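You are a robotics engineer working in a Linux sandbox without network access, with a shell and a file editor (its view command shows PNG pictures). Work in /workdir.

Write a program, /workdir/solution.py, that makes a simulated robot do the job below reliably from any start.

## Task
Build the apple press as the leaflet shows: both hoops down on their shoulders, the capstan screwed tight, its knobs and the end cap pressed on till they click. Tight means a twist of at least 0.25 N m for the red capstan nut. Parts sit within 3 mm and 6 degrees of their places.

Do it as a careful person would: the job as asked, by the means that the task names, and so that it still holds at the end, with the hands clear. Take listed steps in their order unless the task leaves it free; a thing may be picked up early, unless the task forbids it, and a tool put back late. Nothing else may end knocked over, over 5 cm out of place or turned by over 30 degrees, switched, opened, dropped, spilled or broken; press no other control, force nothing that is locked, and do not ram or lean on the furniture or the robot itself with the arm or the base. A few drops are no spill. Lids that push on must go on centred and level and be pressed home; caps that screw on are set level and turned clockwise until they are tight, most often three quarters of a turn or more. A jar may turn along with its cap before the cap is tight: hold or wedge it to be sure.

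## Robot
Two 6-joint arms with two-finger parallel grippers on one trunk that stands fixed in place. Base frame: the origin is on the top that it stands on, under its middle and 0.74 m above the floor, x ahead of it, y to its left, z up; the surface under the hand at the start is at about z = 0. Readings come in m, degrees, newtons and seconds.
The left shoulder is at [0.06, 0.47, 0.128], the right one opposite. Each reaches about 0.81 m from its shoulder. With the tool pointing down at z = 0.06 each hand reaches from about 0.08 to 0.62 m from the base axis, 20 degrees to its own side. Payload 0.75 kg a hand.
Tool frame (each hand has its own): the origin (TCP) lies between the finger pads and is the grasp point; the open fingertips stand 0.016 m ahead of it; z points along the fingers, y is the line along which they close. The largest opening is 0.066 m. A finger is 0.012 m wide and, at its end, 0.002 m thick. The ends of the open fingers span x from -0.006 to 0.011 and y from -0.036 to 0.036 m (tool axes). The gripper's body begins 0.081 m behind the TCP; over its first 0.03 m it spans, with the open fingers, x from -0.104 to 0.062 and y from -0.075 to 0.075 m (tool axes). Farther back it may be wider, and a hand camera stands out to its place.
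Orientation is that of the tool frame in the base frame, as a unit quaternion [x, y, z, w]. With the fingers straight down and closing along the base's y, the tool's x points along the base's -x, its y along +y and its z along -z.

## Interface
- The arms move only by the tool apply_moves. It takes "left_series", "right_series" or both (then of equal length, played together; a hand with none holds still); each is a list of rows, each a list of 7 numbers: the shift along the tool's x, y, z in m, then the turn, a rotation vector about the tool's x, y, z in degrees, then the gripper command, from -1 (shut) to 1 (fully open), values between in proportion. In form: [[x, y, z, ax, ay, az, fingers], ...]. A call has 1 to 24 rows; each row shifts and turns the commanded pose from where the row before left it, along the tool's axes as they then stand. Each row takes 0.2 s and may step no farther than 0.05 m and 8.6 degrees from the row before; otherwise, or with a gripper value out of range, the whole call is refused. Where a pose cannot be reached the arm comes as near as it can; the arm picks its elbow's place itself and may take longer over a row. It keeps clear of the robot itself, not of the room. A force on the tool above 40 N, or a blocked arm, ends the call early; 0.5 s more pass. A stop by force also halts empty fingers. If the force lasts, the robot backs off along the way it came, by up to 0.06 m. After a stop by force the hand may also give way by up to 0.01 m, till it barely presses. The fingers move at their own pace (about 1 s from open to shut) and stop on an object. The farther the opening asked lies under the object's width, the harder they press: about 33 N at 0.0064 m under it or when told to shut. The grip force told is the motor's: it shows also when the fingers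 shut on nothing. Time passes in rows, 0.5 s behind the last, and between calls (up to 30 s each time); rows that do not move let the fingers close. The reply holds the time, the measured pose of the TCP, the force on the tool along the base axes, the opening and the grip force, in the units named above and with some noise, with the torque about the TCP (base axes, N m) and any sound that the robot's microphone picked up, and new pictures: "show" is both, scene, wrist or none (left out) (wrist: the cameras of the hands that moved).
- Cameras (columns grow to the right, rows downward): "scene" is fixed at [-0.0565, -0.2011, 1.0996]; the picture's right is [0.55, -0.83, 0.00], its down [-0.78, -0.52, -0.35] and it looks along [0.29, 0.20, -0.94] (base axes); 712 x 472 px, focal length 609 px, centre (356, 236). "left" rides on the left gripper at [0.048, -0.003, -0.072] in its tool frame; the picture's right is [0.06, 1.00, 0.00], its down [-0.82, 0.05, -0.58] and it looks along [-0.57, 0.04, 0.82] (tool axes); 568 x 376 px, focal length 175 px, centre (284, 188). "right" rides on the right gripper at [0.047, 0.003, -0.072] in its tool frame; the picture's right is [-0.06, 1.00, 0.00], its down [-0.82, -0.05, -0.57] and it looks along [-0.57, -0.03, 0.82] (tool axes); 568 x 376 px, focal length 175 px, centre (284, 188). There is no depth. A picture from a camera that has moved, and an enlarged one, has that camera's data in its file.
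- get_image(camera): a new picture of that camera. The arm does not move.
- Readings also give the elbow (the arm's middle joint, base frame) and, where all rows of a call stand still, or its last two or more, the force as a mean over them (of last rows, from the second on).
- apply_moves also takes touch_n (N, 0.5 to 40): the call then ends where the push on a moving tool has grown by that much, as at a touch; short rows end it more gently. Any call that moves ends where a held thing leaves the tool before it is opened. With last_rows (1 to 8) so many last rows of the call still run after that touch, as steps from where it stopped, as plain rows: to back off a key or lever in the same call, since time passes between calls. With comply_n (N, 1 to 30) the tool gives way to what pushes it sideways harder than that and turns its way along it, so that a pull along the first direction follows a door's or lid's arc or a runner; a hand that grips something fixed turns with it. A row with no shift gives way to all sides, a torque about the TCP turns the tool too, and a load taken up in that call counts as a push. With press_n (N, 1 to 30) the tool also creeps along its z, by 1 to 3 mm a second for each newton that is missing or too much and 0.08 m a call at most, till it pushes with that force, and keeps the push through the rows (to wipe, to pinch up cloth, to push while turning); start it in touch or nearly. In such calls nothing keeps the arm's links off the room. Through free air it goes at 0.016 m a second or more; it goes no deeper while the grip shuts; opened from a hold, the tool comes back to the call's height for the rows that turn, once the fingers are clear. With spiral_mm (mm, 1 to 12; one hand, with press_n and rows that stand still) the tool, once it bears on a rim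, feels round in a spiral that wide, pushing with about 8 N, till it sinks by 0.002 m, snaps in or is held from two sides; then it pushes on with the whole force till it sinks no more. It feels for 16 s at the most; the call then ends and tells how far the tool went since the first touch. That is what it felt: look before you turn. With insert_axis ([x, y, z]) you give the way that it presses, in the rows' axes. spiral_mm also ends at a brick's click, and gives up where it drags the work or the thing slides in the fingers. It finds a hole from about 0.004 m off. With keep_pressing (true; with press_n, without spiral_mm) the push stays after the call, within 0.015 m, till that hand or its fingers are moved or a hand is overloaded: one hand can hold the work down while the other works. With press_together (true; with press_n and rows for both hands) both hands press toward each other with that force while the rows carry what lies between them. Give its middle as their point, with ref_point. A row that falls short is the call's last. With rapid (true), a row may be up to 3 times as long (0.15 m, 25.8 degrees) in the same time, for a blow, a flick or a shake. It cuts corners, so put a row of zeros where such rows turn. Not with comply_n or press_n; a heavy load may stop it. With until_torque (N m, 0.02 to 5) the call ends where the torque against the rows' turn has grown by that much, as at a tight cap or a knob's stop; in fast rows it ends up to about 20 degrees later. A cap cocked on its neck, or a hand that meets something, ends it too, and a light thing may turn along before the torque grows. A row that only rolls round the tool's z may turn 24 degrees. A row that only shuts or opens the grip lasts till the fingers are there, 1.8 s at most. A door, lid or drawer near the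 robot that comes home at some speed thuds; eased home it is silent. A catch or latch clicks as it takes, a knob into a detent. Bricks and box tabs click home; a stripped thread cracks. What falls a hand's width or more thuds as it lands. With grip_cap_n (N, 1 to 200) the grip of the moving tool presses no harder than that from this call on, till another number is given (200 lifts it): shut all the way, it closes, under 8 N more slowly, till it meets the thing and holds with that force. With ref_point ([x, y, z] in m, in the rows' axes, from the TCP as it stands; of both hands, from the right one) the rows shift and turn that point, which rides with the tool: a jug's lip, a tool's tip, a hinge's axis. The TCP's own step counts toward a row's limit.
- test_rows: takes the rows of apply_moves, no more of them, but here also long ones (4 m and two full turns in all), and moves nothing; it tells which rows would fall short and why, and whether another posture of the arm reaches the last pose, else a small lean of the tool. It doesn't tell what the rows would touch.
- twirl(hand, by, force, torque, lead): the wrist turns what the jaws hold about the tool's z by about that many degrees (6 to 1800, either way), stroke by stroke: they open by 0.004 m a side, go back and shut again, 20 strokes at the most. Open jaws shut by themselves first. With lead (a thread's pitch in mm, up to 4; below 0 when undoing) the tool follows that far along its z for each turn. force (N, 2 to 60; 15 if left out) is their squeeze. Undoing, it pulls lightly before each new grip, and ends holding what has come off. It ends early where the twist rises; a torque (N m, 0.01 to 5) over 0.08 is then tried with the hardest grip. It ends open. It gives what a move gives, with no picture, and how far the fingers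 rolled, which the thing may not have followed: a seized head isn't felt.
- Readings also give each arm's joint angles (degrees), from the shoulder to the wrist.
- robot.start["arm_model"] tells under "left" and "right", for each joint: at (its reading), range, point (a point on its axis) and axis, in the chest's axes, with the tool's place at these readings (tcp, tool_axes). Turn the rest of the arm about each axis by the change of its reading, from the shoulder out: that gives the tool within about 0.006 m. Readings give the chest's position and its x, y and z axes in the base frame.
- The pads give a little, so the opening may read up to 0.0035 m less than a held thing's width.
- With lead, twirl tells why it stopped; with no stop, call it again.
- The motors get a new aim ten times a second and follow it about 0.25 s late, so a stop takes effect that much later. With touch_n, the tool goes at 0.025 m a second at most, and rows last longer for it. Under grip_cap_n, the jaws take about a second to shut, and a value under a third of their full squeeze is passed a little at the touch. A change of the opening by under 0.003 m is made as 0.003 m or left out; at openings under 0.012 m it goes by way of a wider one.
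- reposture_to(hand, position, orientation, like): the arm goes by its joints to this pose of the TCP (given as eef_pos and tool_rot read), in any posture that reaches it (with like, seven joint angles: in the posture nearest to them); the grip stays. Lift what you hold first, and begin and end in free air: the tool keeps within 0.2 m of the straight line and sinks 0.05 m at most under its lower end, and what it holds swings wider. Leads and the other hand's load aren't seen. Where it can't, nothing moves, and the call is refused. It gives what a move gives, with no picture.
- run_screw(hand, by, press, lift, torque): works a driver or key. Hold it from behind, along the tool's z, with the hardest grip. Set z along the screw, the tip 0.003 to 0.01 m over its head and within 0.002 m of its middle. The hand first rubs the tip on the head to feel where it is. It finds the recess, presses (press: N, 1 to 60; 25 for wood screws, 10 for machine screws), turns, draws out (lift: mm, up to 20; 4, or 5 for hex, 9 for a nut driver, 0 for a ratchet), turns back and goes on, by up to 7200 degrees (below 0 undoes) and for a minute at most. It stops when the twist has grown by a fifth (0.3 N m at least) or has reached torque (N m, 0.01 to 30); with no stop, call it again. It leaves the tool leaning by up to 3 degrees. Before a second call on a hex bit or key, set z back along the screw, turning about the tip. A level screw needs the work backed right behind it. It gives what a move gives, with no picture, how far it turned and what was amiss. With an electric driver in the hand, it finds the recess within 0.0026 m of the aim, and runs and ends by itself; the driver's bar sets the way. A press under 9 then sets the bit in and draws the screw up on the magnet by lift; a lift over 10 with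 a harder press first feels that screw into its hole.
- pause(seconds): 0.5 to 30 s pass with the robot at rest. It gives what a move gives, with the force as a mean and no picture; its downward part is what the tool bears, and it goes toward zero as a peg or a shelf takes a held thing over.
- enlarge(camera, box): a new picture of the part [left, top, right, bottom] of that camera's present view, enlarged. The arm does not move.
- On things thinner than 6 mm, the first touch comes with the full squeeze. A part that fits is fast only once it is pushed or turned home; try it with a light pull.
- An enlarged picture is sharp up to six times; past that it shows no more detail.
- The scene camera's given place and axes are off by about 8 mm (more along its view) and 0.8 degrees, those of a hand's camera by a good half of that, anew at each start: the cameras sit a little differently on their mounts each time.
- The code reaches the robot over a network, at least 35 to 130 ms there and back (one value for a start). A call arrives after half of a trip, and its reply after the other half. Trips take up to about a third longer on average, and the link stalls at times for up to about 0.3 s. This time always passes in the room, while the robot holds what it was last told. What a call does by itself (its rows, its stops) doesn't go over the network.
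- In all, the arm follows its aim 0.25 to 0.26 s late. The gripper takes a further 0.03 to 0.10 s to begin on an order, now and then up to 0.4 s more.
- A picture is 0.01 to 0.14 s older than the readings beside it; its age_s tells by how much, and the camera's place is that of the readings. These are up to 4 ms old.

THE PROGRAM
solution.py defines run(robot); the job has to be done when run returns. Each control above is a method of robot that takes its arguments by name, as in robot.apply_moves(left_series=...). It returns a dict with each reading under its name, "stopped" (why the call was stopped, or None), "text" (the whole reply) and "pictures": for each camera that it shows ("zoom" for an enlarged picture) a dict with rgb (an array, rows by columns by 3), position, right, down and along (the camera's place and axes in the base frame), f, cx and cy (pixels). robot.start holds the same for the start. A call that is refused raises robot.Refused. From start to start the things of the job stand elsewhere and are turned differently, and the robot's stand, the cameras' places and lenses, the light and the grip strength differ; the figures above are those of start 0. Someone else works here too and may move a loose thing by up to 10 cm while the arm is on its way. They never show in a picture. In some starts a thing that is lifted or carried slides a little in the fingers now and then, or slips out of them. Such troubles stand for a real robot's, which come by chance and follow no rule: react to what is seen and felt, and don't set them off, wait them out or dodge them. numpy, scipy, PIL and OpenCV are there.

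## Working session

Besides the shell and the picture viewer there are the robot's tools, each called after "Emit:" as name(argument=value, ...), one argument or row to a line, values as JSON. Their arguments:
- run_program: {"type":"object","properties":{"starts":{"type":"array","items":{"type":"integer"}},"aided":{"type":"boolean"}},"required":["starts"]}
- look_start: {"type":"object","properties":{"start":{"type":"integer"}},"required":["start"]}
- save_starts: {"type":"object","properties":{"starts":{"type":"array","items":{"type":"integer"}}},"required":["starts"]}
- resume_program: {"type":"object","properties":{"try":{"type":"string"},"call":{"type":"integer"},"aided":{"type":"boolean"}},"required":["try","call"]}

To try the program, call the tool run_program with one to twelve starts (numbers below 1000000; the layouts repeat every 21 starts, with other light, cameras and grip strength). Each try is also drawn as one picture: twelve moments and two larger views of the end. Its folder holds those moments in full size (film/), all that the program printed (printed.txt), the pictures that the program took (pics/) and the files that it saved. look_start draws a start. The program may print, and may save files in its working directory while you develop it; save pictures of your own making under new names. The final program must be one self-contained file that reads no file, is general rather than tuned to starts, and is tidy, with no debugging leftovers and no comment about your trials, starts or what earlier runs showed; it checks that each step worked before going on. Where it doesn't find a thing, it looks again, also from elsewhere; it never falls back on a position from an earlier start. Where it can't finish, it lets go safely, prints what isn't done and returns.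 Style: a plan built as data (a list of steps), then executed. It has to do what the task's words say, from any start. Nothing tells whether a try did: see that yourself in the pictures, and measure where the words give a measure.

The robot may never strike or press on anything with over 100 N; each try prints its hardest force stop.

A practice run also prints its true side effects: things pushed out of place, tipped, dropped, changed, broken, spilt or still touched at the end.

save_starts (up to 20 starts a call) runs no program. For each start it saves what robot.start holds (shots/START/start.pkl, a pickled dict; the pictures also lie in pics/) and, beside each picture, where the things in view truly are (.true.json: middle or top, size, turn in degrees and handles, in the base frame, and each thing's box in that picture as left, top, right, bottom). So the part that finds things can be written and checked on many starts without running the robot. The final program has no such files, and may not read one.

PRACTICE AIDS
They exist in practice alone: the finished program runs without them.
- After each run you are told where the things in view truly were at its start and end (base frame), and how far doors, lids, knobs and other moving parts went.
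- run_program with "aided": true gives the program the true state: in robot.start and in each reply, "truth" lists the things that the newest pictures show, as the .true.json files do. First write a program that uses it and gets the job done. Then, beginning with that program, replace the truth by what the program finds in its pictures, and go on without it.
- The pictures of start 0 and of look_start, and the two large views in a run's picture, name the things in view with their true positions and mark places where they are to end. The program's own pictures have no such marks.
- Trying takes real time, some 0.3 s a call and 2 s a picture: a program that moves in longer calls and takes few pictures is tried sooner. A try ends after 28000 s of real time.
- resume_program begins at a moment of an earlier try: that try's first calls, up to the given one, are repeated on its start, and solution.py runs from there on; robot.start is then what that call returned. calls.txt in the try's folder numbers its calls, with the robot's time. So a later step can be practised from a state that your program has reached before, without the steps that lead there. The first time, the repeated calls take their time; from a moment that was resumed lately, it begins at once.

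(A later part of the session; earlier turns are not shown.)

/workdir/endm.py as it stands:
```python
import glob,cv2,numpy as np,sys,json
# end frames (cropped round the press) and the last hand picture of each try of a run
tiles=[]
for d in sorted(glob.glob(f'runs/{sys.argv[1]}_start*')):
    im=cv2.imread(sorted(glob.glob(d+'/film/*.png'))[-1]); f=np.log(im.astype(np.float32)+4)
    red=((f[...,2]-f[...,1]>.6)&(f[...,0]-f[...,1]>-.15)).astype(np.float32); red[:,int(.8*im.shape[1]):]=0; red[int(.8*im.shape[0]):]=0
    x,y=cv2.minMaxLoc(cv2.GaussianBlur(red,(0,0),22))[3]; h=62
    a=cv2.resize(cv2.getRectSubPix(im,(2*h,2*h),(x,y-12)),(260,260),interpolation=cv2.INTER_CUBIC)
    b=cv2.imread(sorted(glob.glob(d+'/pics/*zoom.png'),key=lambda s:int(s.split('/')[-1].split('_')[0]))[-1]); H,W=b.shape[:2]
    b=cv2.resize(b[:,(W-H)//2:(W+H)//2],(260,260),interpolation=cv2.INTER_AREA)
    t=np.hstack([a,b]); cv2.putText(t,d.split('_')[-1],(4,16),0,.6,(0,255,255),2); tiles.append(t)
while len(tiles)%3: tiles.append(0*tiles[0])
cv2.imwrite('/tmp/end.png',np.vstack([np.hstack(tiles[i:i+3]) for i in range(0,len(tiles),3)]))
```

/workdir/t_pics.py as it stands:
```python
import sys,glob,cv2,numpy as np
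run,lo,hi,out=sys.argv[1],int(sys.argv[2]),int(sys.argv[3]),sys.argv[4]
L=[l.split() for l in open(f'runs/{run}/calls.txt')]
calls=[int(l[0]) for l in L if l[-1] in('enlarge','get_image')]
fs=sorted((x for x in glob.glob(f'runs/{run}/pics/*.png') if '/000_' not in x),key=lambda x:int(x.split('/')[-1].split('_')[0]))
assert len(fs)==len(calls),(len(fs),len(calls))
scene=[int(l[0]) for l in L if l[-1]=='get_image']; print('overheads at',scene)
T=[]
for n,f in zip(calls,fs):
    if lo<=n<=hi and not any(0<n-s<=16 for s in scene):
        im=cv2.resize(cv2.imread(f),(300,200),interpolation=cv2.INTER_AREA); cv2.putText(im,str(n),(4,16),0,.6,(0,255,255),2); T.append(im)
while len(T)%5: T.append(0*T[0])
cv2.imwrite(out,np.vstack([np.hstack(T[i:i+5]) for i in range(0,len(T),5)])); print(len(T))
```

```bash
cd /workdir && cat src/50_space.py; python3 t_pics.py 058_start102 840 910 /tmp/m102.png; python3 endm.py 058
```

```text
# ---------------------------------------------------------------- room to move

PARTS_TOP, LEAFLET_TOP = 0.115, 0.255       # no loose part is higher than the one, nothing at all than the other


@functools.lru_cache(maxsize=None)
def hand_spheres(opening):
    """Spheres (x, y, z, radius) in the tool's frame that enclose the fingers, the gripper and its cameras."""
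    half, spheres = opening / MM / 2, []
    for side in (1, -1):
        for back in (1, 4, 8, 13, 19, 26, 34, 43, 53, 64, 76, 88):
            radius = min(0.5 + 0.178 * back, 13)
            for x in np.linspace(-1.9 - 0.343 * back + radius, 8.4 + 0.195 * back - radius, 4 if back < 30 else 3):
                spheres.append((x, side * (half + 0.092 * back + radius), 14.7 - back, 1.12 * radius))
        spheres += [(22, side * (half + 16), -52, 16), (-86, side * 12, -108, 25)]
        spheres += [(x, side * y, -101, 22) for x in (-15, 15) for y in (12, 32, max(half + 22, 40))]
    spheres += [(48, 0, -85, 18), (35, 0, -105, 22), (-50, 0, -118, 26), (0, 0, -130, 36), (0, 0, -165, 38), (0, 0, -200, 42)]
    return np.array(spheres) * MM


def arm_spheres(arm, joints, opening, load=None):
    """The middles (for each row of joints) and the radii of spheres round the forearm, the hand and its load."""
    spheres = hand_spheres(round(opening, 3))
    if load:
        points = carry(load.pose, load.kind.skin[::max(1, len(load.kind.skin) // 160)])
        spheres = np.vstack([spheres, np.c_[points, np.full(len(points), MM)]])
    tools = arm.tool(np.atleast_2d(joints))
    elbows, wrists, _ = arm.links(joints)
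    middles = spheres[:, :3] @ tools[:, :3, :3].transpose(0, 2, 1) + tools[:, None, :3, 3]
    forearm = wrists[:, None] + np.linspace(0.12, 1, 7)[:, None] * (elbows - wrists)[:, None]
    return np.concatenate([middles, forearm], 1), np.r_[spheres[:, 3], np.full(7, 0.042)]


class Space:
    """What an arm has to keep clear of: the bench, these things and its own upper arm."""
    FAR = 0.04

    def __init__(self, things, more=(), floor=0.0):
        self.tree = cKDTree(np.vstack([*(carry(thing.pose, thing.kind.skin) for thing in things), *more]))
        self.floor = floor

    def room(self, arm, joints, opening, load=None):
        """For each row of joints, the least distance to an obstacle and the height of the lowest point."""
        middles, radii = arm_spheres(arm, joints, opening, load)
        distances = middles[..., 2] - self.floor + 0.005 * (radii < 0.003)
        for group in (radii < 0.012, radii >= 0.012):
            nearest = self.tree.query(middles[:, group], distance_upper_bound=self.FAR + radii[group].max())[0]
            distances[:, group] = np.minimum(distances[:, group], nearest)
        upper = arm.links(joints)[0] - arm.shoulder
        offsets = middles[:, :-7] - arm.shoulder
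        along = np.clip((offsets * upper[:, None]).sum(2) / (upper ** 2).sum(1, keepdims=True), 0, 1)
        own = np.linalg.norm(offsets - along[..., None] * upper[:, None], axis=2) - 0.045
        distances[:, :-7] = np.minimum(distances[:, :-7], own)
        return np.minimum((distances - radii).min(1), self.FAR), (middles[..., 2] - radii).min(1)

    def gaps(self, arm, joints, opening, load=None):
        """The least distance to an obstacle for each row of joints; under zero where they aren't allowed."""
        joints = np.atleast_2d(joints)
        allowed = arm.allows(joints)
        return np.where(allowed, self.room(arm, np.where(allowed[:, None], joints, USUAL), opening, load)[0], -1.0)

    def route(self, arm, goal, height):
        """Rows of joints that take the arm to the goal; it draws up and in to get round things and over this height."""
        hops = np.radians([[0, -lift, fold, 0, 0, 0]
                           for lift, fold in ((0, 0), (5, 0), (10, 0), (16, 4), (24, 6), (36, 16), (48, 22))])
        if not arm.allows(goal, -3 * DEG):
            raise Trouble('a place is out of reach')
        best = None
        for first, last in sorted(itertools.product(range(len(hops)), repeat=2), key=sum):
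            path = dense([arm.joints, *np.clip([arm.joints + hops[first], goal + hops[last]], LOWEST, HIGHEST), goal])
            gaps, heights = self.room(arm, path, max(arm.opening, arm.fingers), arm.load)
            places = arm.nominal(path)[:, :3, 3]
            gone = np.r_[0, np.cumsum(np.linalg.norm(np.diff(places, axis=0), axis=1))]

            def surplus(values, level, slope):
                ramps = np.minimum(values[0] + slope * gone, values[-1] + slope * (gone[-1] - gone))
                return (values - np.minimum(level, ramps)).min()

            spare = min(surplus(gaps, 0.024, 0.2) + 0.002, 0.2 * (surplus(heights, height, 0.6) + 0.008))
            if surplus(gaps, 0.009, 0.05) > -0.002 and (best is None or spare > best[0]):
                best = spare, path, gaps
                if spare >= 0:
                    break
        if best is None:
            raise Trouble('there is no free way')
        return paced(arm, *best[1:])


def dense(corners):
    """Joint angles along straight lines between the corners, about a centimetre of the hand's way apart."""
    path = [corners[0]]
    for a, b in zip(corners, corners[1:]):
        path += list(np.linspace(a, b, int(np.ceil(np.abs(b - a) @ [45, 45, 45, 20, 20, 11])) + 1)[1:])
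    return np.array(path + path[-1:] * (len(path) < 2))


def paced(arm, path, gaps):
    """Rows along a path: short where little room is left, and shorter still at the start and the end."""
    poses = arm.nominal(path)
    shifts = np.linalg.norm(np.diff(poses[:, :3, 3], axis=0), axis=1)
    turns = Rotation.from_matrix(poses[:-1, :3, :3].transpose(0, 2, 1) @ poses[1:, :3, :3]).magnitude()
    pace = np.clip(0.3 + minimum_filter1d(gaps, 5)[1:] / 0.03, 0.3, 1)
    rows = np.maximum(np.maximum(shifts / 0.036, turns / (7.5 * DEG)) / pace, np.abs(np.diff(path, axis=0)).max(1) / (12 * DEG))
    total = np.r_[0, np.cumsum(rows + 1e-9)]
    steps = np.minimum(1, 0.35 * (1 + np.minimum(np.arange(int(total[-1]) + 3), np.arange(int(total[-1]) + 3)[::-1])))
    marks = np.cumsum(steps) * total[-1] / steps.sum()
    return np.stack([np.interp(marks, total, column) for column in path.T], 1)
overheads at [5, 84, 825]
15
```

```bash
cd /workdir && md5sum solution.py old/final_057.py && diff -rq src old/src_057; cat t_pan.py; cat t_pan2.py; wc -l src/*
```

```text
9e1cd6f3f59e8394933a70f49612690e  solution.py
9e1cd6f3f59e8394933a70f49612690e  old/final_057.py
from off import *
import sys
def first_overhead(run,k=0):
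    fs=sorted(glob.glob(f'runs/{run}/pics/*.png'),key=lambda x:int(x.split('/')[-1].split('_')[0]))
    def load(f):
        d=json.load(open(f[:-4]+'.json')); d['rgb']=cv2.imread(f)[...,::-1].copy(); return d
    i=[j for j,f in enumerate(fs) if f.endswith('scene.png') and '/000_' not in f][k]
    it=iter(fs[i:])
    class R:
        def get_image(s,**k): return {'pictures':{'scene':load(next(it))}}
        def enlarge(s,**k): return {'pictures':{'zoom':load(next(it))}}
    cell=Cell.__new__(Cell); cell.robot=R(); cell.askew=np.eye(4); cell.gain=gain_for(Picture(load(f'runs/{run}/pics/000_scene.png')))
    cell.bench=Thing(STAND,np.eye(4)); cell.fixed,cell.built,cell.loose,cell.pan=[cell.bench],[],[],None
    return cell,cell.overhead()
if __name__=='__main__':
    cell,p=first_overhead('058_start96'); print('gain',cell.gain,p.size,p.f)
    J=Search.judge; seen=[]
    def judge(s,kind,pose):
        r=J(s,kind,pose)
        if kind is PAN and len(seen)<14: seen.append(r); print('  judge',(pose[:2,3]*1000).round(),round(yaw_of(pose)/DEG),'->',round(r[0],3),r[1],(r[2][:2,3]*1000).round(),round(yaw_of(r[2])/DEG))
        return r
    Search.judge=judge
    cell.find_fixed(p); print(cell.pan,[(t.kind.name,round(t.rating,2),t.middle) for t in cell.fixed])
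    best=max(seen,key=lambda r:r[0])
    c=p.project(best[2][:3,3]).astype(int); sl=np.s_[c[1]-330:c[1]+330,c[0]-330:c[0]+330]
    grid([draw(p,[(PAN.mesh,inv(p.pose)@best[2])])[sl],tintmap(p)[sl]],2,'/tmp/pan.png')
from t_pan import *
from multiprocessing import Pool
def one(run):
    try: cell,p=first_overhead(run)
    except Exception as e: return f'{run} skip'
    out=[run]
    for doubt in (1e-4,0.01):
        p.doubt=doubt
        f=Search(p,[cell.bench]).find([PAN],0.2)
        out+=[f'{f[0].rating:.2f} {yaw_of(f[0].pose)/DEG:.0f} {f[1].rating if len(f)>1 else 0:.2f}' if f else '0 0 0']
    if f:
        m=f[0].middle; ray=unit(m-p.pose[:3,3])
        r=fit([(p,PAN.mesh,[])],lambda x:[inv(p.pose)@about(m,twist(np.r_[x[3]*ray,x[4:],0])@flat(*x[:3]))@f[0].pose],[.006,.006,.3,.02,.02,.02],(16,8,4))
        out+=[f'depth {r.x[3]*1000:.0f}']
    return ' '.join(out)
runs={}
for d in sorted(glob.glob('runs/03[6]_*')+glob.glob('runs/04[01]_*')+glob.glob('runs/05[35678]_*')): runs[d.split('start')[1]]=d.split('/')[1]
with Pool(2) as P:
    for l in P.imap(one,list(runs.values())): print(l,flush=True)
    86 src/00_head.py
    77 src/10_mesh.py
   198 src/20_fit.py
   186 src/25_parts.py
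   245 src/30_arm.py
   210 src/40_find.py
   109 src/50_space.py
   229 src/55_ways.py
   376 src/60_cell.py
   249 src/70_hands.py
   103 src/72_push.py
    96 src/75_screw.py
   129 src/80_plan.py
  2293 total
```

```bash
cd /workdir && cat src/60_cell.py
```

```text
# ---------------------------------------------------------------- knowing where things are

PAN_VIEWS = ((0, 0.22, 0.24, 0), (35, 0.2, 0.2, 70), (35, 0.09, 0.25, 140), (0, 0.06, 0.24, -30), (-40, 0.1, 0.25, -140),
             (-35, 0.2, 0.21, -70), (0, 0.3, 0.19, 30), (10, 0.12, 0.3, 0))     # bearing, distance, height, spin
ERROR_SPREADS = np.r_[[0.05] * 6, [0.005] * 3, [0.008] * 3, [0.004] * 3, [0.015] * 12]
NUDGE_SPREADS = np.array([0.0025] * 3 + [0.007] * 3)
SEAT_SPREADS = [0.0012, 0.0012, 0.003, 0.04, 0.04, 0.1]
LYING_SPREADS = [0.004, 0.004, 0.003, 0.1, 0.1, 0.1]
MARKS = (SILVER_HOOP, BLOCK, WASHER, CAPSTAN)
GRIP_SPREADS = np.array([0.002, 0.0006, 0.002, 0.02, 0.06, 0.02])


def facing(point, place, spin):
    """The tool's pose at a place from which the hand's camera sees the point just above the fingers."""
    way = unit(point - place)
    return shift(*place) @ turn(np.arctan2(way[1], way[0]) * Z) @ turn(np.arccos(way[2]) * Y) @ turn(spin * Z) @ turn(0.2 * Y)


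def turned_to(picture, thing):
    """The camera's pose, turned so that the thing's silhouette covers most of its colour."""
    small = picture.shrunk(min(1, 600 / picture.size[0]))
    image, corner = stamp(small, thing.kind.mesh, inv(small.pose) @ thing.pose)
    slack = np.full(2, int(0.12 * small.f))
    values = window(tints(small)[thing.kind.tint] - np.float32(0.4), corner - slack, image.shape[::-1] + 2 * slack)
    place = cv2.minMaxLoc(cv2.matchTemplate(values, image.astype(np.float32), cv2.TM_CCORR))[3]
    was = small.project(thing.middle)
    return picture.pose @ turn_onto(*(unit(np.r_[pixel - small.centre, small.f]) for pixel in (was + place - slack, was)))


def whitened(covariance, error):
    return np.linalg.solve(np.linalg.cholesky(covariance), error)


class Cell:
    """The robot, and what it knows of the things on its bench."""

    def __init__(self, robot):
        self.robot = robot
        self.arms = [Arm(robot, 'left'), Arm(robot, 'right')]
        self.bench = Thing(STAND, np.eye(4))
        self.fixed, self.built, self.loose = [self.bench], [], []
        self.pan = None
        self.askew = np.eye(4)      # from the scene camera's given pose to its true one
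        self.gain = gain_for(Picture(robot.start['pictures']['scene']))

    def things(self):
        return self.fixed + [self.pan] * bool(self.pan) + self.built + self.loose

    def missing(self, least=SURE):
        """The kinds of the parts whose places aren't known that surely, one entry for each part."""
        known = [thing.kind for thing in self.built + self.loose if thing.rating > least]
        known += [arm.load.kind for arm in self.arms if arm.load]
        return [kind for kind in LOOSE for _ in range(kind.count - known.count(kind))]

    def displace(self, thing, move):
        for moved in [thing] + self.built * (thing is self.pan):
            moved.pose = move @ moved.pose

    # moving

    def travel(self, arm, pose):
        """Takes a tool round all that is in its way to a pose, the other arm being parked first; with None, it parks."""
        other = self.arms[self.arms[0] is arm]
        if pose is not None:
            self.park(other)
        arm.nudge, arm.sighted = np.eye(4), None
        arm.anchor()
        middles, radii = arm_spheres(other, other.joints, other.opening, other.load)
        shell = middles[0, :, None] + radii[:, None, None] * unit(np.array(list(itertools.product((-1, 0, 1), repeat=3))))
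        space, goal = Space(self.things(), [shell.reshape(-1, 3)]), PARKED if pose is None else arm.joints_for(pose)
        stopped = arm.follow(space.route(arm, goal, PARTS_TOP if self.pan else LEAFLET_TOP))
        if stopped:
            raise Trouble(f'the {arm.side} arm was stopped on its way: {stopped}')

    def park(self, arm):
        if not arm.parked:
            self.travel(arm, None)

    # pictures

    def overhead(self):
        """The scene camera's view, put together from enlarged pictures."""
        whole = self.robot.get_image(camera='scene')['pictures']['scene']['rgb']
        high, wide = whole.shape[0] // 4, whole.shape[1] // 4
        tiles, rows = [], []
        for top in range(0, 4 * high, high):
            rows.append([])
            for left in range(0, 4 * wide, wide):
                tiles.append(self.robot.enlarge(camera='scene', box=[left, top, left + wide, top + high])['pictures']['zoom'])
                ratios = (whole[top:top + high, left:left + wide] + 1.0) / (cv2.resize(tiles[-1]['rgb'], (wide, high)) + 1.0)
                rows[-1].append(np.minimum(tiles[-1]['rgb'] * np.median(ratios, axis=(0, 1)), 255).astype(np.uint8))
        picture = Picture(dict(tiles[0], rgb=np.vstack([np.hstack(row) for row in rows])), self.gain)
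        picture.pose = picture.told @ self.askew
        return picture

    def shoot(self, arm, points=None, margin=8):
        """A picture of the hand's camera, enlarged to these points or else to the view ahead of the fingers."""
        lens = arm.lens
        if points is None:
            middle, half = lens.size * [0.5, 0], lens.size * 0.36
        else:
            pixels = np.clip(lens.pixels(carry(inv(arm.camera()), points)), 0, lens.size)
            middle = (pixels.min(0) + pixels.max(0)) / 2
            half = lens.size / 2 * np.clip(((np.ptp(pixels, axis=0) + 2 * margin) / lens.size).max(), 1 / 6, 1)
        middle = np.clip(middle, half, lens.size - half)
        reply = self.robot.enlarge(camera=arm.side, box=np.r_[middle - half, middle + half].tolist())
        picture = Picture(reply['pictures']['zoom'], arm.gain)
        picture.pose, picture.doubt = arm.camera(), 0.003
        hand = inv(picture.pose) @ arm.tool()
        picture.covers = [(finger_mesh(arm.opening + 0.002 * bool(arm.load)), hand)]
        if arm.load:
            picture.covers.append((arm.load.kind.mesh, hand @ arm.load.pose))
        return picture

    def blockers(self, picture, middle, but=None):
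        back = inv(picture.pose)
        return [(thing.kind.mesh, back @ thing.pose) for thing in self.things() if thing is not but
                and thing.kind is not STAND and np.linalg.norm(thing.middle - middle) < 0.12 + thing.kind.mesh.radius]

    def sight(self, arm, picture, thing, slack=0.006, but=None):
        """Corrects the arm's pose and the thing's place by a picture of the hand's camera; gives the match's score.

        The upper parts of the press count as marks of the pan, of which they hide much.
        """
        tool, middle = arm.tool(), thing.middle
        marks = [thing] + [part for part in self.built if thing is self.pan and part is not but and part.kind in MARKS]
        targets = [(picture, mark.kind.mesh, picture.covers + self.blockers(picture, middle, mark)) for mark in marks]

        def moves(x):
            return tool @ twist(x[:6]) @ inv(tool), about(middle, flat(*x[6:]))

        def poses_of(x):
            nudge, move = moves(x)
            return [inv(nudge @ picture.pose) @ move @ mark.pose for mark in marks]

        score, best = 0.0, None
        since = 1 if arm.sighted is None else min(1, 0.2 + np.abs(arm.joints - arm.sighted).max() / (25 * DEG))
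        for wide in (slack, 0.012, 0.025):
            if score < CLEAR:
                prior = [*since * NUDGE_SPREADS, wide / 2, wide / 2, 5 * wide if thing.kind.turns < 24 else 1e-4]
                found = fit(targets, poses_of, prior, narrowing(max(picture.span(wide, marks[-1].points), 6)))
                if max(found.score, found.scores[0]) > max(score + 0.04, DOUBTFUL):
                    score, best = max(found.score, found.scores[0]), found
        if best:
            nudge, move = moves(best.x)
            arm.nudge, arm.sighted, picture.pose = nudge @ arm.nudge, arm.joints, nudge @ picture.pose
            self.displace(thing, move)
        return score

    def reconsider(self, picture, thing):
        """Tries a lying part with any side up and either end first, flat or propped; tells whether it lies otherwise.

        A way to lie that shows more of the picture's edges beats one that only has the right outline.
        """
        middle, back, options = thing.middle, inv(picture.pose), []
        targets = [(picture, thing.kind.mesh, picture.covers + self.blockers(picture, middle, thing))]
        for rest, flip in itertools.product(thing.kind.rests[1:], (0, np.pi)):
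            yaw = flip + np.arctan2(*thing.pose[1::-1, 2]) - np.arctan2(*rest[1::-1, 2])
            guess = flat(*middle[:2], yaw, middle[2] - carry(rest, thing.kind.mesh.middle)[2]) @ rest
            found = fit(targets, lambda x: [back @ about(middle, twist(x)) @ guess], LYING_SPREADS,
                        narrowing(picture.span(0.012, thing.points)))
            evidence = (found.score - 0.2 - 0.3 * np.linalg.norm(found.x[3:5])) * found.counts[0]
            options.append((evidence, found.score, about(middle, twist(found.x)) @ guess))
        _, score, pose = max(options, key=lambda option: option[0])
        otherwise = score > SURE and np.abs(pose - thing.pose)[:3, [0, 2] if thing.kind is STAVE else 2].max() > 0.14
        if otherwise:
            thing.pose = pose
        return otherwise

    def examine(self, arm, thing, guesses=()):
        """A built part as the hand's camera shows it: close to its pose or, if that fits clearly better, to a guess."""
        guesses = [np.eye(4), *guesses]
        points = [carry(thing.pose @ guess, thing.kind.mesh.points) for guess in guesses]
        picture = self.shoot(arm, np.vstack([self.pan.points, *points]), 4)
        self.sight(arm, picture, self.pan, 0.004, thing)
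        back, reaches = inv(picture.pose), narrowing(picture.span(0.006, thing.points))
        blockers, seen = picture.covers + self.blockers(picture, thing.middle, thing), []
        for guess in guesses:
            found = fit([(picture, thing.kind.mesh, blockers)], lambda x: [back @ thing.pose @ guess @ twist(x)],
                        SEAT_SPREADS, reaches)
            seen.append(Thing(thing.kind, thing.pose @ guess @ twist(found.x), found.score))
            seen[-1].rating *= min(1, tinted(picture, seen[-1], blockers) / 0.05)
        return max(seen, key=lambda option: option.rating + 0.06 * (option is seen[0]))

    def gauge(self, arm, picture, slacks=(1.0, 3.0)):
        """Measures how the part lies in the hand; a wider slack counts only if it fits clearly better. Gives the score."""
        load, (fingers, hand) = arm.load, picture.covers[0]
        middle = carry(arm.tool() @ load.pose, load.kind.mesh.middle)
        scale, found = picture.f / np.linalg.norm(middle - picture.pose[:3, 3]), None
        for slack in slacks:
            wider = fit([(picture, load.kind.mesh, [(fingers, hand)] + self.blockers(picture, middle))],
                        lambda x: [hand @ about(PAD, twist(x)) @ load.pose], slack * GRIP_SPREADS,
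                        np.geomspace(max(slack * 0.005 * scale, 3), 3, 3))
            if found is None or wider.score > found.score + 0.09:
                found = wider
        if found.score > DOUBTFUL:
            load.pose = about(PAD, twist(found.x)) @ load.pose
            picture.covers[1] = load.kind.mesh, hand @ load.pose
        return found.score

    # the start

    def find_fixed(self, picture):
        search = Search(picture, self.things())
        for kind, least in ((LEAFLET, 0.17), (PAN, DOUBTFUL), (RACK, DOUBTFUL)):
            if not any(thing.kind is kind for thing in self.things()):
                for thing in search.find([kind], least)[:1]:
                    if kind is PAN:
                        self.pan = thing
                    else:
                        self.fixed.append(thing)

    def find_fingers(self, arm):
        """Where the camera sits on the hand, as the fingertips show it."""
        starts = [np.r_[place, 0, 0, 0] for place in itertools.product((0, -0.006, 0.006), repeat=3)]
        for margin, least in ((12, 0.72), (25, 0.65), (45, 0.55)):
            targets = []
            for opening in (0.03, WIDEST):
                arm.grip(opening)
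                arm.send([arm.aim] * 2)
                tips = carry(arm.tool(), [[0, 0.04, 0.018], [0, -0.04, 0.018], [-0.01, 0, -0.01]])
                targets.append((self.shoot(arm, tips, margin), finger_mesh(arm.opening, False), []))
            found = max((fit(targets, lambda x: [inv(twist(x) @ arm.mount)] * 2, ERROR_SPREADS[6:12], (60, 30, 12, 5), start)
                         for start in starts), key=lambda option: np.dot(option.scores, option.counts))
            if found.score > least:
                arm.errors[6:12] = found.x
                return found
        raise Trouble(f'the {arm.side} fingers do not show in their camera')

    def view_pan(self, arm):
        """Looks at the pan from many postures; gives the joints, the pan's pose to the camera and its covariance."""
        views, middle = [], self.pan.pose[:3, 3]
        toward, space = unit((middle - arm.shoulder) * [1, 1, 0]), Space(self.things(), floor=PARTS_TOP)
        for bearing, distance, height, spin in PAN_VIEWS:
            place = middle - distance * carry(turn(arm.sign * bearing * DEG * Z), toward) + height * Z
            pose = facing(middle + 0.04 * Z, place, arm.sign * spin * DEG)
            joints = arm.joints_for(pose)
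            if arm.allows(joints, 3 * DEG) and space.gaps(arm, joints, WIDEST)[0] > 0.025:
                self.travel(arm, pose)
                picture = self.shoot(arm, self.pan.points, 22)
                seen = inv(turned_to(picture, self.pan)) @ self.pan.pose
                found = fit([(picture, PAN.mesh, picture.covers)], lambda x: [seen @ twist(x)],
                            [0.01] * 3 + [0.05] * 3, (24, 12, 6, 3))
                if found.score > SURE:
                    covariance = found.covariance + np.diag([0.2 * MM] * 3 + [0.08 * DEG] * 3) ** 2
                    views.append((arm.joints, seen @ twist(found.x), covariance))
        return views

    def calibrate(self):
        """Finds the arms' errors and the pan's place together; tells whether the views agree."""
        mounts = [self.find_fingers(arm) for arm in self.arms]
        views = [self.view_pan(arm) for arm in self.arms]
        self.park(self.arms[1])

        def residuals(x):
            back, parts = inv(self.pan.pose @ flat(*x[-3:])), []
            for arm, errors, mount, seen in zip(self.arms, x[:-3].reshape(2, -1), mounts, views):
                cameras = arm.camera(np.array([view[0] for view in seen]), errors)
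                parts += [whitened(covariance, six_of(back @ camera @ pose))
                          for camera, (_, pose, covariance) in zip(cameras, seen)]
                parts += [whitened(mount.covariance, errors[6:12] - mount.x), errors / ERROR_SPREADS]
            return np.concatenate([*parts, x[-3:] / [0.02, 0.02, 0.1]])

        if min(map(len, views)) < 4:
            return False
        guess = np.r_[self.arms[0].errors, self.arms[1].errors, 0, 0, 0]
        result = least_squares(residuals, guess, loss='soft_l1', x_scale=0.01, max_nfev=40)
        if np.percentile(np.abs(result.fun), 90) > 4:
            return False
        self.pan.pose = self.pan.pose @ flat(*result.x[-3:])
        for arm, errors in zip(self.arms, result.x[:-3].reshape(2, -1)):
            arm.errors = errors
        return True

    def begin(self):
        """Clears the view, finds the pan and calibrates arms and cameras on it."""
        for arm in self.arms:
            self.park(arm)
        for _ in range(3):
            self.pan, self.fixed = None, self.fixed[:1]
            self.find_fixed(self.overhead())
            if self.pan and self.calibrate():
                break
        else:
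            raise Trouble('the pan was not found')
        picture = self.overhead()
        start = turned_to(picture, self.pan)
        found = fit([(picture, PAN.mesh, [])], lambda x: [inv(about(self.pan.middle, twist(x)) @ start) @ self.pan.pose],
                    [0.008] * 3 + [0.014] * 3, (16, 8, 4))
        picture.pose = about(self.pan.middle, twist(found.x)) @ start
        self.askew, self.fixed = inv(picture.told) @ picture.pose, self.fixed[:1]
        self.find_fixed(picture)
        self.review(picture)
        self.take_stock(picture)

    def follow_pan(self, picture):
        """Takes over the pan's place from the scene camera's picture, if it has been moved."""
        was, middle = self.pan.pose, self.pan.middle
        pixel = picture.pixels(carry(inv(turned_to(picture, self.pan)), middle))
        self.displace(self.pan, shift(*picture.on_plane(pixel, middle[2]) - middle))
        middle = self.pan.middle
        found = fit([(picture, PAN.mesh, self.blockers(picture, middle, self.pan))],
                    lambda x: [inv(picture.pose) @ about(middle, flat(*x)) @ self.pan.pose], [0.005, 0.005, 0.2], (40, 16, 8, 4))
        self.displace(self.pan, about(middle, flat(*found.x)))
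        if found.score < DOUBTFUL or np.abs(self.pan.points - carry(was, PAN.mesh.points)).max() < 0.004:
            self.displace(self.pan, was @ inv(self.pan.pose))

    # the loose parts

    def review(self, picture, reach=np.inf):
        """Brings the loose things within reach of the camera up to date with a picture, and adds those that were missing."""
        def distance(thing):
            return np.linalg.norm(thing.middle - picture.pose[:3, 3])

        search, close = Search(picture, [thing for thing in self.things() if thing not in self.loose]), reach < np.inf
        for thing in sorted(self.loose, key=distance):
            share = search.shows(thing)
            if distance(thing) < reach and share > 0.5:
                seen = search.confirm(thing)
                if seen.rating > DOUBTFUL:
                    thing.pose, thing.rating = seen.pose, max(seen.rating, thing.rating) + 0.08 * close
                elif share > 0.8 and (close or search.shows(thing, 'bench') > 0.5):
                    self.loose.remove(thing)
                    continue
                elif share > 0.8:
                    thing.rating = min(thing.rating, SURE)
            search.accept(thing)
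        self.loose += search.find(self.missing())
        for kind in LOOSE:
            rivals = sorted((thing for thing in self.loose if thing.kind is kind), key=lambda thing: -thing.rating)
            used = [thing.kind for thing in self.built + [arm.load for arm in self.arms if arm.load]].count(kind)
            for thing in rivals[kind.count - used:]:
                self.loose.remove(thing)

    def look_at(self, point):
        """Turns the camera of the nearer free hand that can do it to a place; gives its arm, if there is one."""
        space = Space(self.things(), floor=PARTS_TOP)
        for arm in sorted(self.arms, key=lambda arm: np.linalg.norm(arm.shoulder - point)):
            toward = unit((point - arm.shoulder) * [1, 1, 0])
            for back, height in ((0.02, 0.19), (0.08, 0.19), (0.15, 0.2), (0.05, 0.25), (-0.05, 0.22), (0.22, 0.22)):
                pose = facing(point, point - back * toward + height * Z, 0) @ turn(0.15 * Y)
                if not arm.load and strain(arm, pose) < np.inf and space.gaps(arm, arm.joints_for(pose), WIDEST)[0] > 0.025:
                    arm.fingers = WIDEST
                    self.travel(arm, pose)
                    return arm
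        return None

    def inspect(self, point):
        arm = self.look_at(point)
        if arm:
            self.review(self.shoot(arm), 0.4)

    def survey(self):
        """Finds the pan and the loose parts anew from above; gives the picture."""
        for arm in self.arms:
            self.park(arm)
        picture = self.overhead()
        self.follow_pan(picture)
        self.review(picture)
        return picture

    def take_stock(self, picture):
        """Lets the hands look for the parts that were hidden or unclear in this picture from above."""
        spots = np.array([(x, y, 0) for x in np.arange(0.04, 0.6, 0.17) for y in np.arange(-0.42, 0.45, 0.21)])
        for thing in [thing for thing in self.loose if thing.rating <= SURE]:
            if thing in self.loose and thing.rating <= SURE:
                self.inspect(thing.middle * [1, 1, 0])
        racks = [thing.pose[:3, 3] for thing in self.fixed if thing.kind is RACK and STAVE in self.missing(0)]
        bench = cv2.blur(cv2.dilate(tints(picture.shrunk(0.1))['bench'].astype(np.float32), disc(4)), (25, 25))
        pixels = picture.project(spots)
        clear = picture.sample(bench, 0.1 * pixels[None])[0] * picture.inside(pixels, 100)
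        for point in racks + list(spots[np.argsort(clear - 0.3 * (spots[:, 1] > 0) + 0.3 * spots[:, 0])]):
            if self.missing(0):
                self.inspect(point)
```

```bash
cd /workdir && cat src/40_find.py src/80_plan.py
```

```text
# ---------------------------------------------------------------- finding things in a picture

BENCH = np.array([[-0.09, -0.55], [0.74, 0.57]])
RACK_TOPS = rack_mesh(lit=True)
DOUBTFUL, SURE, CLEAR = 0.36, 0.48, 0.58     # ratings of a match


def over_bench(picture):
    ground = picture.on_plane(np.dstack(np.meshgrid(*map(np.arange, picture.size))))[..., :2]
    return ((ground > BENCH[0]) & (ground < BENCH[1])).all(-1)


def gain_for(picture):
    """How much a dark camera's pictures have to be brightened for the bench to look as usual."""
    return max(1.0, 150 / np.percentile(picture.smooth[over_bench(picture), 1] + 1, 70))


def tints(picture):
    """Which pixels have the colour of the bench and of each sort of part; the bench gives the white balance."""
    logs = np.log(picture.smooth + 4)
    warm, blue, light = logs[..., 0] - logs[..., 1], logs[..., 2] - logs[..., 1], logs[..., 1]
    bench = over_bench(picture) & (np.hypot(warm + 0.06, blue + 0.14) < 0.17) & (warm + blue < -0.06) & (light > 4.1)
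    usual = [np.median(v[bench]) for v in (warm, blue, light)] if bench.mean() > 0.02 else (-0.05, -0.14, 5.1)
    warm, blue, light = warm - usual[0], blue - usual[1], light - usual[2]
    strength, hue = np.hypot(warm, blue), np.arctan2(blue, warm) / DEG
    red = (warm > 0.35) & ((hue > -10) | (warm > 0.9))
    glare = picture.smooth[..., 0] > 243
    return {'bench': (strength < 0.07) & (light > -0.3) & ~glare, 'red': red,
            'wood': (strength > 0.11) & (hue > -58) & (hue < -10) & ~red | glare & (blue < -0.03) & (blue > -0.35),
            'brass': (strength > 0.25) & (hue < -56) & (hue > -110) | glare & (blue < 0.04),
            'black': (light < -0.6) & (strength < 0.3),
            'pale': (warm + blue > 0.08) & (strength < 0.3) & (hue > -10) & (light > -0.6) | glare & (blue > 0)}


def tinted(picture, thing, blockers):
    """What share of a thing's bare surface has its tint in the picture."""
    pose, kind = inv(picture.pose) @ thing.pose, thing.kind
    spots = carry(pose, kind.skin[::max(1, len(kind.skin) // 900)])
    spots = spots[picture.inside(picture.pixels(spots)) & (spots[:, 2] > 0.005)]
    depths = depths_behind(spots / spots[:, 2:], fronts(picture, [(kind.mesh, pose), *blockers])[0]).min(1)
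    columns, rows = np.round(picture.pixels(spots[depths > spots[:, 2] - 0.7 * MM])).astype(int).T
    return tints(picture)[kind.tint][rows, columns].sum() / (len(rows) + 1)


def stamp(picture, mesh, pose):
    """A mesh's silhouette and the pixel of its upper left corner."""
    points, front, _ = facets(picture, mesh, pose)
    pixels = np.clip(picture.pixels(points), -picture.size, 2 * picture.size)
    corner = np.floor(pixels.min(0)).astype(int)
    image = np.zeros((np.ceil(pixels.max(0)).astype(int) - corner + 1)[::-1], np.uint8)
    for triangle in ((pixels - corner) * 16).astype(np.int32)[mesh.faces[front]]:
        cv2.fillConvexPoly(image, triangle, 1, shift=4)
    return image, corner


def window(image, corner, size):
    """A cut from an image, with zeros where it reaches over the edge."""
    return cv2.warpAffine(image, np.c_[np.eye(2), -np.asarray(corner)], tuple(map(int, size)), flags=cv2.INTER_NEAREST)


def silhouette(picture, mesh, pose):
    image, corner = stamp(picture, mesh, pose)
    return window(image, -corner, picture.size) > 0


def disc(radius):
    return cv2.getStructuringElement(cv2.MORPH_ELLIPSE, (2 * int(radius) + 1,) * 2)


class Search:
    """Explains a picture's coloured patches, the largest first, by things that rest on the bench or the rack."""

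    def __init__(self, picture, known):
        distance = np.linalg.norm(picture.on_plane(picture.size / 2) - picture.pose[:3, 3])
        self.picture = picture.shrunk(min(1, 1800 * distance / picture.f))
        self.small = picture.shrunk(min(1, 800 * distance / picture.f))
        self.fine = self.small.f / distance * MM        # pixels to a millimetre
        self.back = inv(picture.pose)
        self.tints = tints(self.small)
        robot = cv2.morphologyEx(self.tints['black'].astype(np.uint8), cv2.MORPH_OPEN, disc(18 * self.fine))
        self.open = over_bench(self.small) & (cv2.dilate(robot, disc(3 * self.fine)) == 0)
        self.known = []
        for mesh, pose in picture.covers:
            self.strike(mesh, pose, 2)
        for thing in known:
            self.accept(thing, 4)

    def strike(self, mesh, pose, margin):
        if carry(pose, mesh.middle)[2] > 0.02:
            self.open &= cv2.dilate(silhouette(self.small, mesh, pose).astype(np.uint8), disc(margin * self.fine + 0.5)) == 0

    def accept(self, thing, margin=2):
        self.known.append(thing)
        before = self.open.copy()
        self.strike(thing.kind.mesh, self.back @ thing.pose, margin)
        if thing.kind is RACK:
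            self.reopen(before & silhouette(self.small, RACK_TOPS, self.back @ thing.pose))

    def reopen(self, tops):
        """Lets the rack's bright tops count as bench, so that a darker stave shows against them."""
        tops = cv2.erode(tops.astype(np.uint8), disc(1.5 * self.fine)) > 0
        if tops.sum() > 20:
            light = self.small.smooth[..., 1]
            bright = tops & (light > 0.68 * np.percentile(light[tops], 70))
            self.tints = {name: mask | bright if name == 'bench' else mask & ~bright for name, mask in self.tints.items()}
            self.open |= tops

    def values(self, kind):
        """What each pixel says for a thing of this kind that would cover it."""
        own = self.tints[kind.tint] | self.tints[kind.trim or kind.tint]
        other = 0.0 if kind in (LEAFLET, SILVER_HOOP) else 0.25
        return (self.open * np.where(own, 1, np.where(self.tints['bench'], -1, -other))).astype(np.float32)

    def supported(self, kind, pose):
        """The pose, raised onto the rack if it lies over that."""
        middle = carry(pose, kind.mesh.middle)
        for rack in (thing for thing in self.known if thing.kind is RACK):
            if (np.abs(carry(inv(rack.pose), middle)[:2]) < [0.058, 0.105]).all():
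                lying = kind.mesh.radius > 0.03 and (kind is not STAVE or pose[2, 2] < 0.5)
                return shift(z=(21.7 if lying else 8) * MM - carry(pose, kind.mesh.points)[:, 2].min()) @ pose
        return pose

    def slide(self, kind, pose, values, slack):
        """Shifts a pose along the bench to where its silhouette gains most."""
        image, corner = stamp(self.small, kind.mesh, self.back @ pose)
        size = np.array(image.shape[::-1])
        slack = np.ceil(slack * size).astype(int)
        gains = cv2.matchTemplate(window(values, corner - slack, size + 2 * slack), image.astype(np.float32), cv2.TM_CCORR)
        _, gain, _, place = cv2.minMaxLoc(gains)
        middle = carry(pose, kind.mesh.middle)
        return gain, shift(*(self.small.on_plane(self.small.project(middle) + place - slack, middle[2]) - middle)) @ pose

    def proposals(self, kind, seed):
        """The poses near a pixel that fit the colours best, a few for each way that the kind can rest."""
        values, found = self.values(kind), []
        for rest in kind.rests:
            upright, middle = rest[2, 2] > 0.9, carry(rest, kind.mesh.middle)
            spot = self.small.on_plane(seed, middle[2])
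            yaws = np.arange(0, 360 / kind.turns if upright else 360, 15 if kind.mesh.radius > 0.055 else 30) * DEG
            tried = [self.slide(kind, flat(*spot[:2], yaw) @ shift(*-middle[:2]) @ rest, values, 0.55)
                     for yaw in yaws if kind is not LEAFLET or np.cos(yaw) > 0.9]
            found += sorted(tried, key=lambda pair: -pair[0])[:6 if upright else 3]
        return [self.slide(kind, self.supported(kind, pose), values, 0.1) for _, pose in found]

    def judge(self, kind, pose):
        """Fits the edges; gives how well edges and colours agree, how many pixels speak for it, and the pose."""
        middle = carry(pose, kind.mesh.middle)
        near = [(thing.kind.mesh, self.back @ thing.pose) for thing in self.known if np.linalg.norm(thing.middle - middle) < 0.16]

        ray, doubt = unit(middle - self.picture.pose[:3, 3]), self.picture.doubt

        def seen(x):
            return self.back @ about(middle, twist(np.r_[x[3] * ray, x[4:], 0]) @ flat(*x[:3])) @ pose

        reach = self.picture.span(0.003 + 0.06 * kind.mesh.radius, carry(pose, kind.mesh.points))
        found = fit([(self.picture, kind.mesh, self.picture.covers + near)], lambda x: [seen(x)],
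                    [0.006, 0.006, 0.3, doubt, 5 * doubt, 5 * doubt], narrowing(max(reach, 6), 4))
        image, corner = stamp(self.small, kind.mesh, seen(found.x))
        values = window(self.values(kind), corner, image.shape[::-1])[image > 0]
        share = values.sum() / (np.count_nonzero(values) + 0.25 * np.sum(values == 0) + 1)
        return found.score * np.clip(share + 0.3, 0, 1), values.sum(), about(middle, flat(*found.x[:3])) @ pose

    def clashes(self, kind, pose):
        points = carry(pose, kind.skin[::4])
        return any(np.mean(cKDTree(carry(other.pose, other.kind.skin)).query(points, distance_upper_bound=0.003)[0] < 1) > 0.25
                   for other in self.known if other.kind is not RACK and np.linalg.norm(other.middle - points[0]) < 0.15)

    def shows(self, thing, tint=None):
        """What share of a thing lies in the part of the picture that isn't explained yet (and has this tint)."""
        if carry(self.back, thing.middle)[2] < 0.05 or not self.small.inside(self.small.project(thing.middle)):
            return 0.0
        image, corner = stamp(self.small, thing.kind.mesh, self.back @ thing.pose)
        return window((self.open & self.tints.get(tint, True)).astype(np.uint8), corner, image.shape[::-1])[image > 0].mean()

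    def confirm(self, thing):
        """The thing as the picture shows it close to where it was."""
        near = self.slide(thing.kind, thing.pose, self.values(thing.kind), 0.008 / thing.kind.mesh.radius)[1]
        rating, _, pose = max((self.judge(thing.kind, pose) for pose in (thing.pose, near)), key=lambda option: option[0])
        return Thing(thing.kind, pose, rating)

    def find(self, wanted, least=DOUBTFUL):
        """The things in view that aren't known yet; wanted lists their kinds, one entry for each."""
        found, wanted = [], list(wanted)
        for tint in dict.fromkeys(kind.tint for kind in wanted):
            fresh = np.ones_like(self.open)
            for _ in range(60):
                kinds = dict.fromkeys(kind for kind in wanted if kind.tint == tint)
                patches = (self.tints[tint] & self.open & fresh).astype(np.float32)
                density = cv2.GaussianBlur(patches, (0, 0), 4 * self.fine) * patches
                _, peak, _, seed = cv2.minMaxLoc(density + 0.1 * cv2.blur(density, (int(60 * self.fine),) * 2) * patches)
                if peak < 0.15 or not kinds:
                    break
                options = [(gain, kind, pose) for kind in kinds for gain, pose in self.proposals(kind, seed)]
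                rated = []
                for gain, kind, pose in sorted(options, key=lambda option: -option[0]):
                    if gain > 0.7 * max((option[1] for option in rated if option[0] > SURE), default=0):
                        rating, gain, pose = self.judge(kind, pose)
                        rated += [(rating, gain, pose, kind)] * int(rating > least and not self.clashes(kind, pose))
                radius = 12 * self.fine + cv2.distanceTransform(patches.astype(np.uint8), cv2.DIST_L2, 3)[seed[::-1]]
                if rated:
                    rating, _, pose, kind = max(rated, key=lambda option: option[0] * max(option[1], 0) ** 0.5)
                    found.append(Thing(kind, pose, rating))
                    self.accept(found[-1])
                    radius = 6 * self.fine
                    if rating > least + SURE - DOUBTFUL:
                        wanted.remove(kind)
                fresh &= cv2.circle(np.zeros(fresh.shape, np.uint8), seed, int(radius), 1, -1) == 0
        return sorted(found, key=lambda thing: -thing.rating)


# ---------------------------------------------------------------- the job

POCKETS = np.array([turn(k * 45 * DEG * Z) @ shift(BASKET * MM, 0, SOLE * MM) for k in range(8)])
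PINS = [shift(0.0521 * side, 0, 0.0159) for side in (1, -1)]


def pocket(pan, pose):
    return Seat(pan, pose[None], (RIM - SOLE) * MM, 0.008, doors=((0, 0, 0), (0.035, 0, 0.005), (0, 0, 0.085)))


def hardest_pocket(cell, kind):
    """The empty pocket that would be hardest to get at once all the others are filled."""
    staves = [Thing(kind, cell.pan.pose @ pose) for pose in POCKETS]
    filled = [thing for thing in cell.built if thing.kind is kind]
    ways, costs = Ways([thing for thing in cell.things() if thing not in filled] + staves), {}
    waiting = [thing.middle for thing in cell.loose if thing.kind is kind] or [cell.pan.middle]
    far = {arm: np.mean(np.linalg.norm(waiting - arm.shoulder, axis=1) > 0.6) for arm in cell.arms}
    for k, stave in enumerate(staves):
        if all(np.linalg.norm(stave.middle - thing.middle) > 0.02 for thing in filled):
            costs[k] = np.inf
            for arm, grasp in sorted(itertools.product(cell.arms, kind.grasps), key=lambda pair: pair[1].penalty):
                extra = grasp.penalty + RELAY * far[arm]
                way = ways.put(arm, pocket(cell.pan, POCKETS[k]), kind, grasp, costs[k] - extra, stave)
                costs[k] = min(costs[k], extra + way.cost)
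    return pocket(cell.pan, POCKETS[max(costs, key=costs.get)])


def on_axis(height, drop=0, clear=10):
    """A seat round the spindle, in mm: how high it is, how far the part may slide to it, and the room to line it up."""
    def seat(cell, kind):
        staves = tuple(thing for thing in cell.built if thing.kind is STAVE and kind in (BLACK_HOOP, SILVER_HOOP))
        poses = np.array([flat(0, 0, yaw, height * MM) for yaw in np.arange(0, 360, 15) * DEG])
        return Seat(cell.pan, poses, (SPINDLE_TOP - height) * MM, drop * MM, clear * MM, yielding=staves)
    return seat


def free_pin(cell, kind):
    nut = next(thing for thing in cell.built if thing.kind is CAPSTAN)
    knobs = [thing.pose[:3, 3] for thing in cell.built if thing.kind is KNOB]
    pins = [pin for pin in PINS if all(np.linalg.norm((nut.pose @ pin)[:3, 3] - knob) > 0.03 for knob in knobs)]
    return Seat(nut, np.concatenate([pin @ kind.twins for pin in pins]), 0.0161)


@dataclass
class Step:
    title: str
    kind: Kind
    seat: Callable          # picks the seat for the part
    put: Callable           # brings the held part into it
    finish: Callable        # gets the part home, and checks that it is


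PLAN = [
    Step('drain plate', DRAIN, on_axis(SOLE, 90), Placing.insert, slide_home),
    *(Step(f'stave {number}', STAVE, hardest_pocket, Placing.insert, slide_home) for number in range(1, 9)),
    Step('black hoop', BLACK_HOOP, on_axis(58, 35, 18), Placing.drape, slide_home),
    Step('silver hoop', SILVER_HOOP, on_axis(100, 10.5, 18), Placing.drape, slide_home),
    Step('press plate', PRESS_PLATE, on_axis(44, 80), Placing.insert, slide_home),
    Step('lower block', BLOCK, on_axis(72, 60), Placing.insert, slide_home),
    Step('upper block', BLOCK, on_axis(100, 30), Placing.insert, slide_home),
    Step('washer', WASHER, on_axis(128, 30), Placing.insert, slide_home),
    Step('capstan', CAPSTAN, on_axis(147, 10), Placing.insert, screw_down),
    Step('first knob', KNOB, free_pin, Placing.insert, click_home),
    Step('second knob', KNOB, free_pin, Placing.insert, click_home),
    Step('end cap', CAP, on_axis(160), Placing.insert, click_home),
]
FAULTS = (Trouble, ValueError, IndexError, cv2.error)       # a picture or a fit that makes no sense raises one of the last three


def clear_hands(cell):
    """Gets both hands out of whatever they are in, and empty to their places at the sides."""
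    for arm in sorted(cell.arms, key=lambda arm: bool(arm.load)):
        if not arm.parked:
            arm.anchor()
            if not arm.load and arm.fingers == 0:
                arm.grip(arm.opening + RELEASE)
            for _ in range(4):
                if Space(cell.things()).room(arm, arm.joints[None], arm.opening, arm.load)[0][0] < 0.012:
                    draw_back(arm, Z if arm.load else None)
        if arm.load:
            put_aside(cell, arm)
        cell.park(arm)


def perform(cell, step):
    """Carries out a step; after a mishap it looks at everything afresh and goes on from what it finds."""
    part = None
    for arm in cell.arms:
        arm.failures = []
    for attempt in range(7):
        try:
            if attempt:
                clear_hands(cell)
                picture = cell.survey()
                if part and part not in cell.built and step.kind in cell.missing(0) and see(cell, part).rating > SURE:
                    cell.built.append(part)
                cell.take_stock(picture)
            if part not in cell.built:
                seat = step.seat(cell, step.kind)
                placing = Placing(cell, fetch(cell, step.kind, seat), seat)
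                part = Thing(step.kind, placing.place)
                step.put(placing)
                part.pose = placing.place
                cell.built.append(part)
                let_go(placing.arm)
            step.finish(cell, part)
            return
        except (*FAULTS, cell.robot.Refused) as fault:
            print(f'{step.title}: {fault}')
            for arm in cell.arms:
                arm.failures.append(arm.tool())
    raise Trouble(f'gave up at the {step.title}')


def run(robot):
    cell, steps = Cell(robot), list(PLAN)
    try:
        cell.begin()
        while steps:
            perform(cell, steps[0])
            steps.pop(0)
    except (*FAULTS, robot.Refused) as fault:
        print(fault)
    for _ in range(3):
        with contextlib.suppress(*FAULTS, robot.Refused):
            clear_hands(cell)
    print('Not done: ' + ', '.join(step.title for step in steps) + '.' if steps else 'The press is built.')
```

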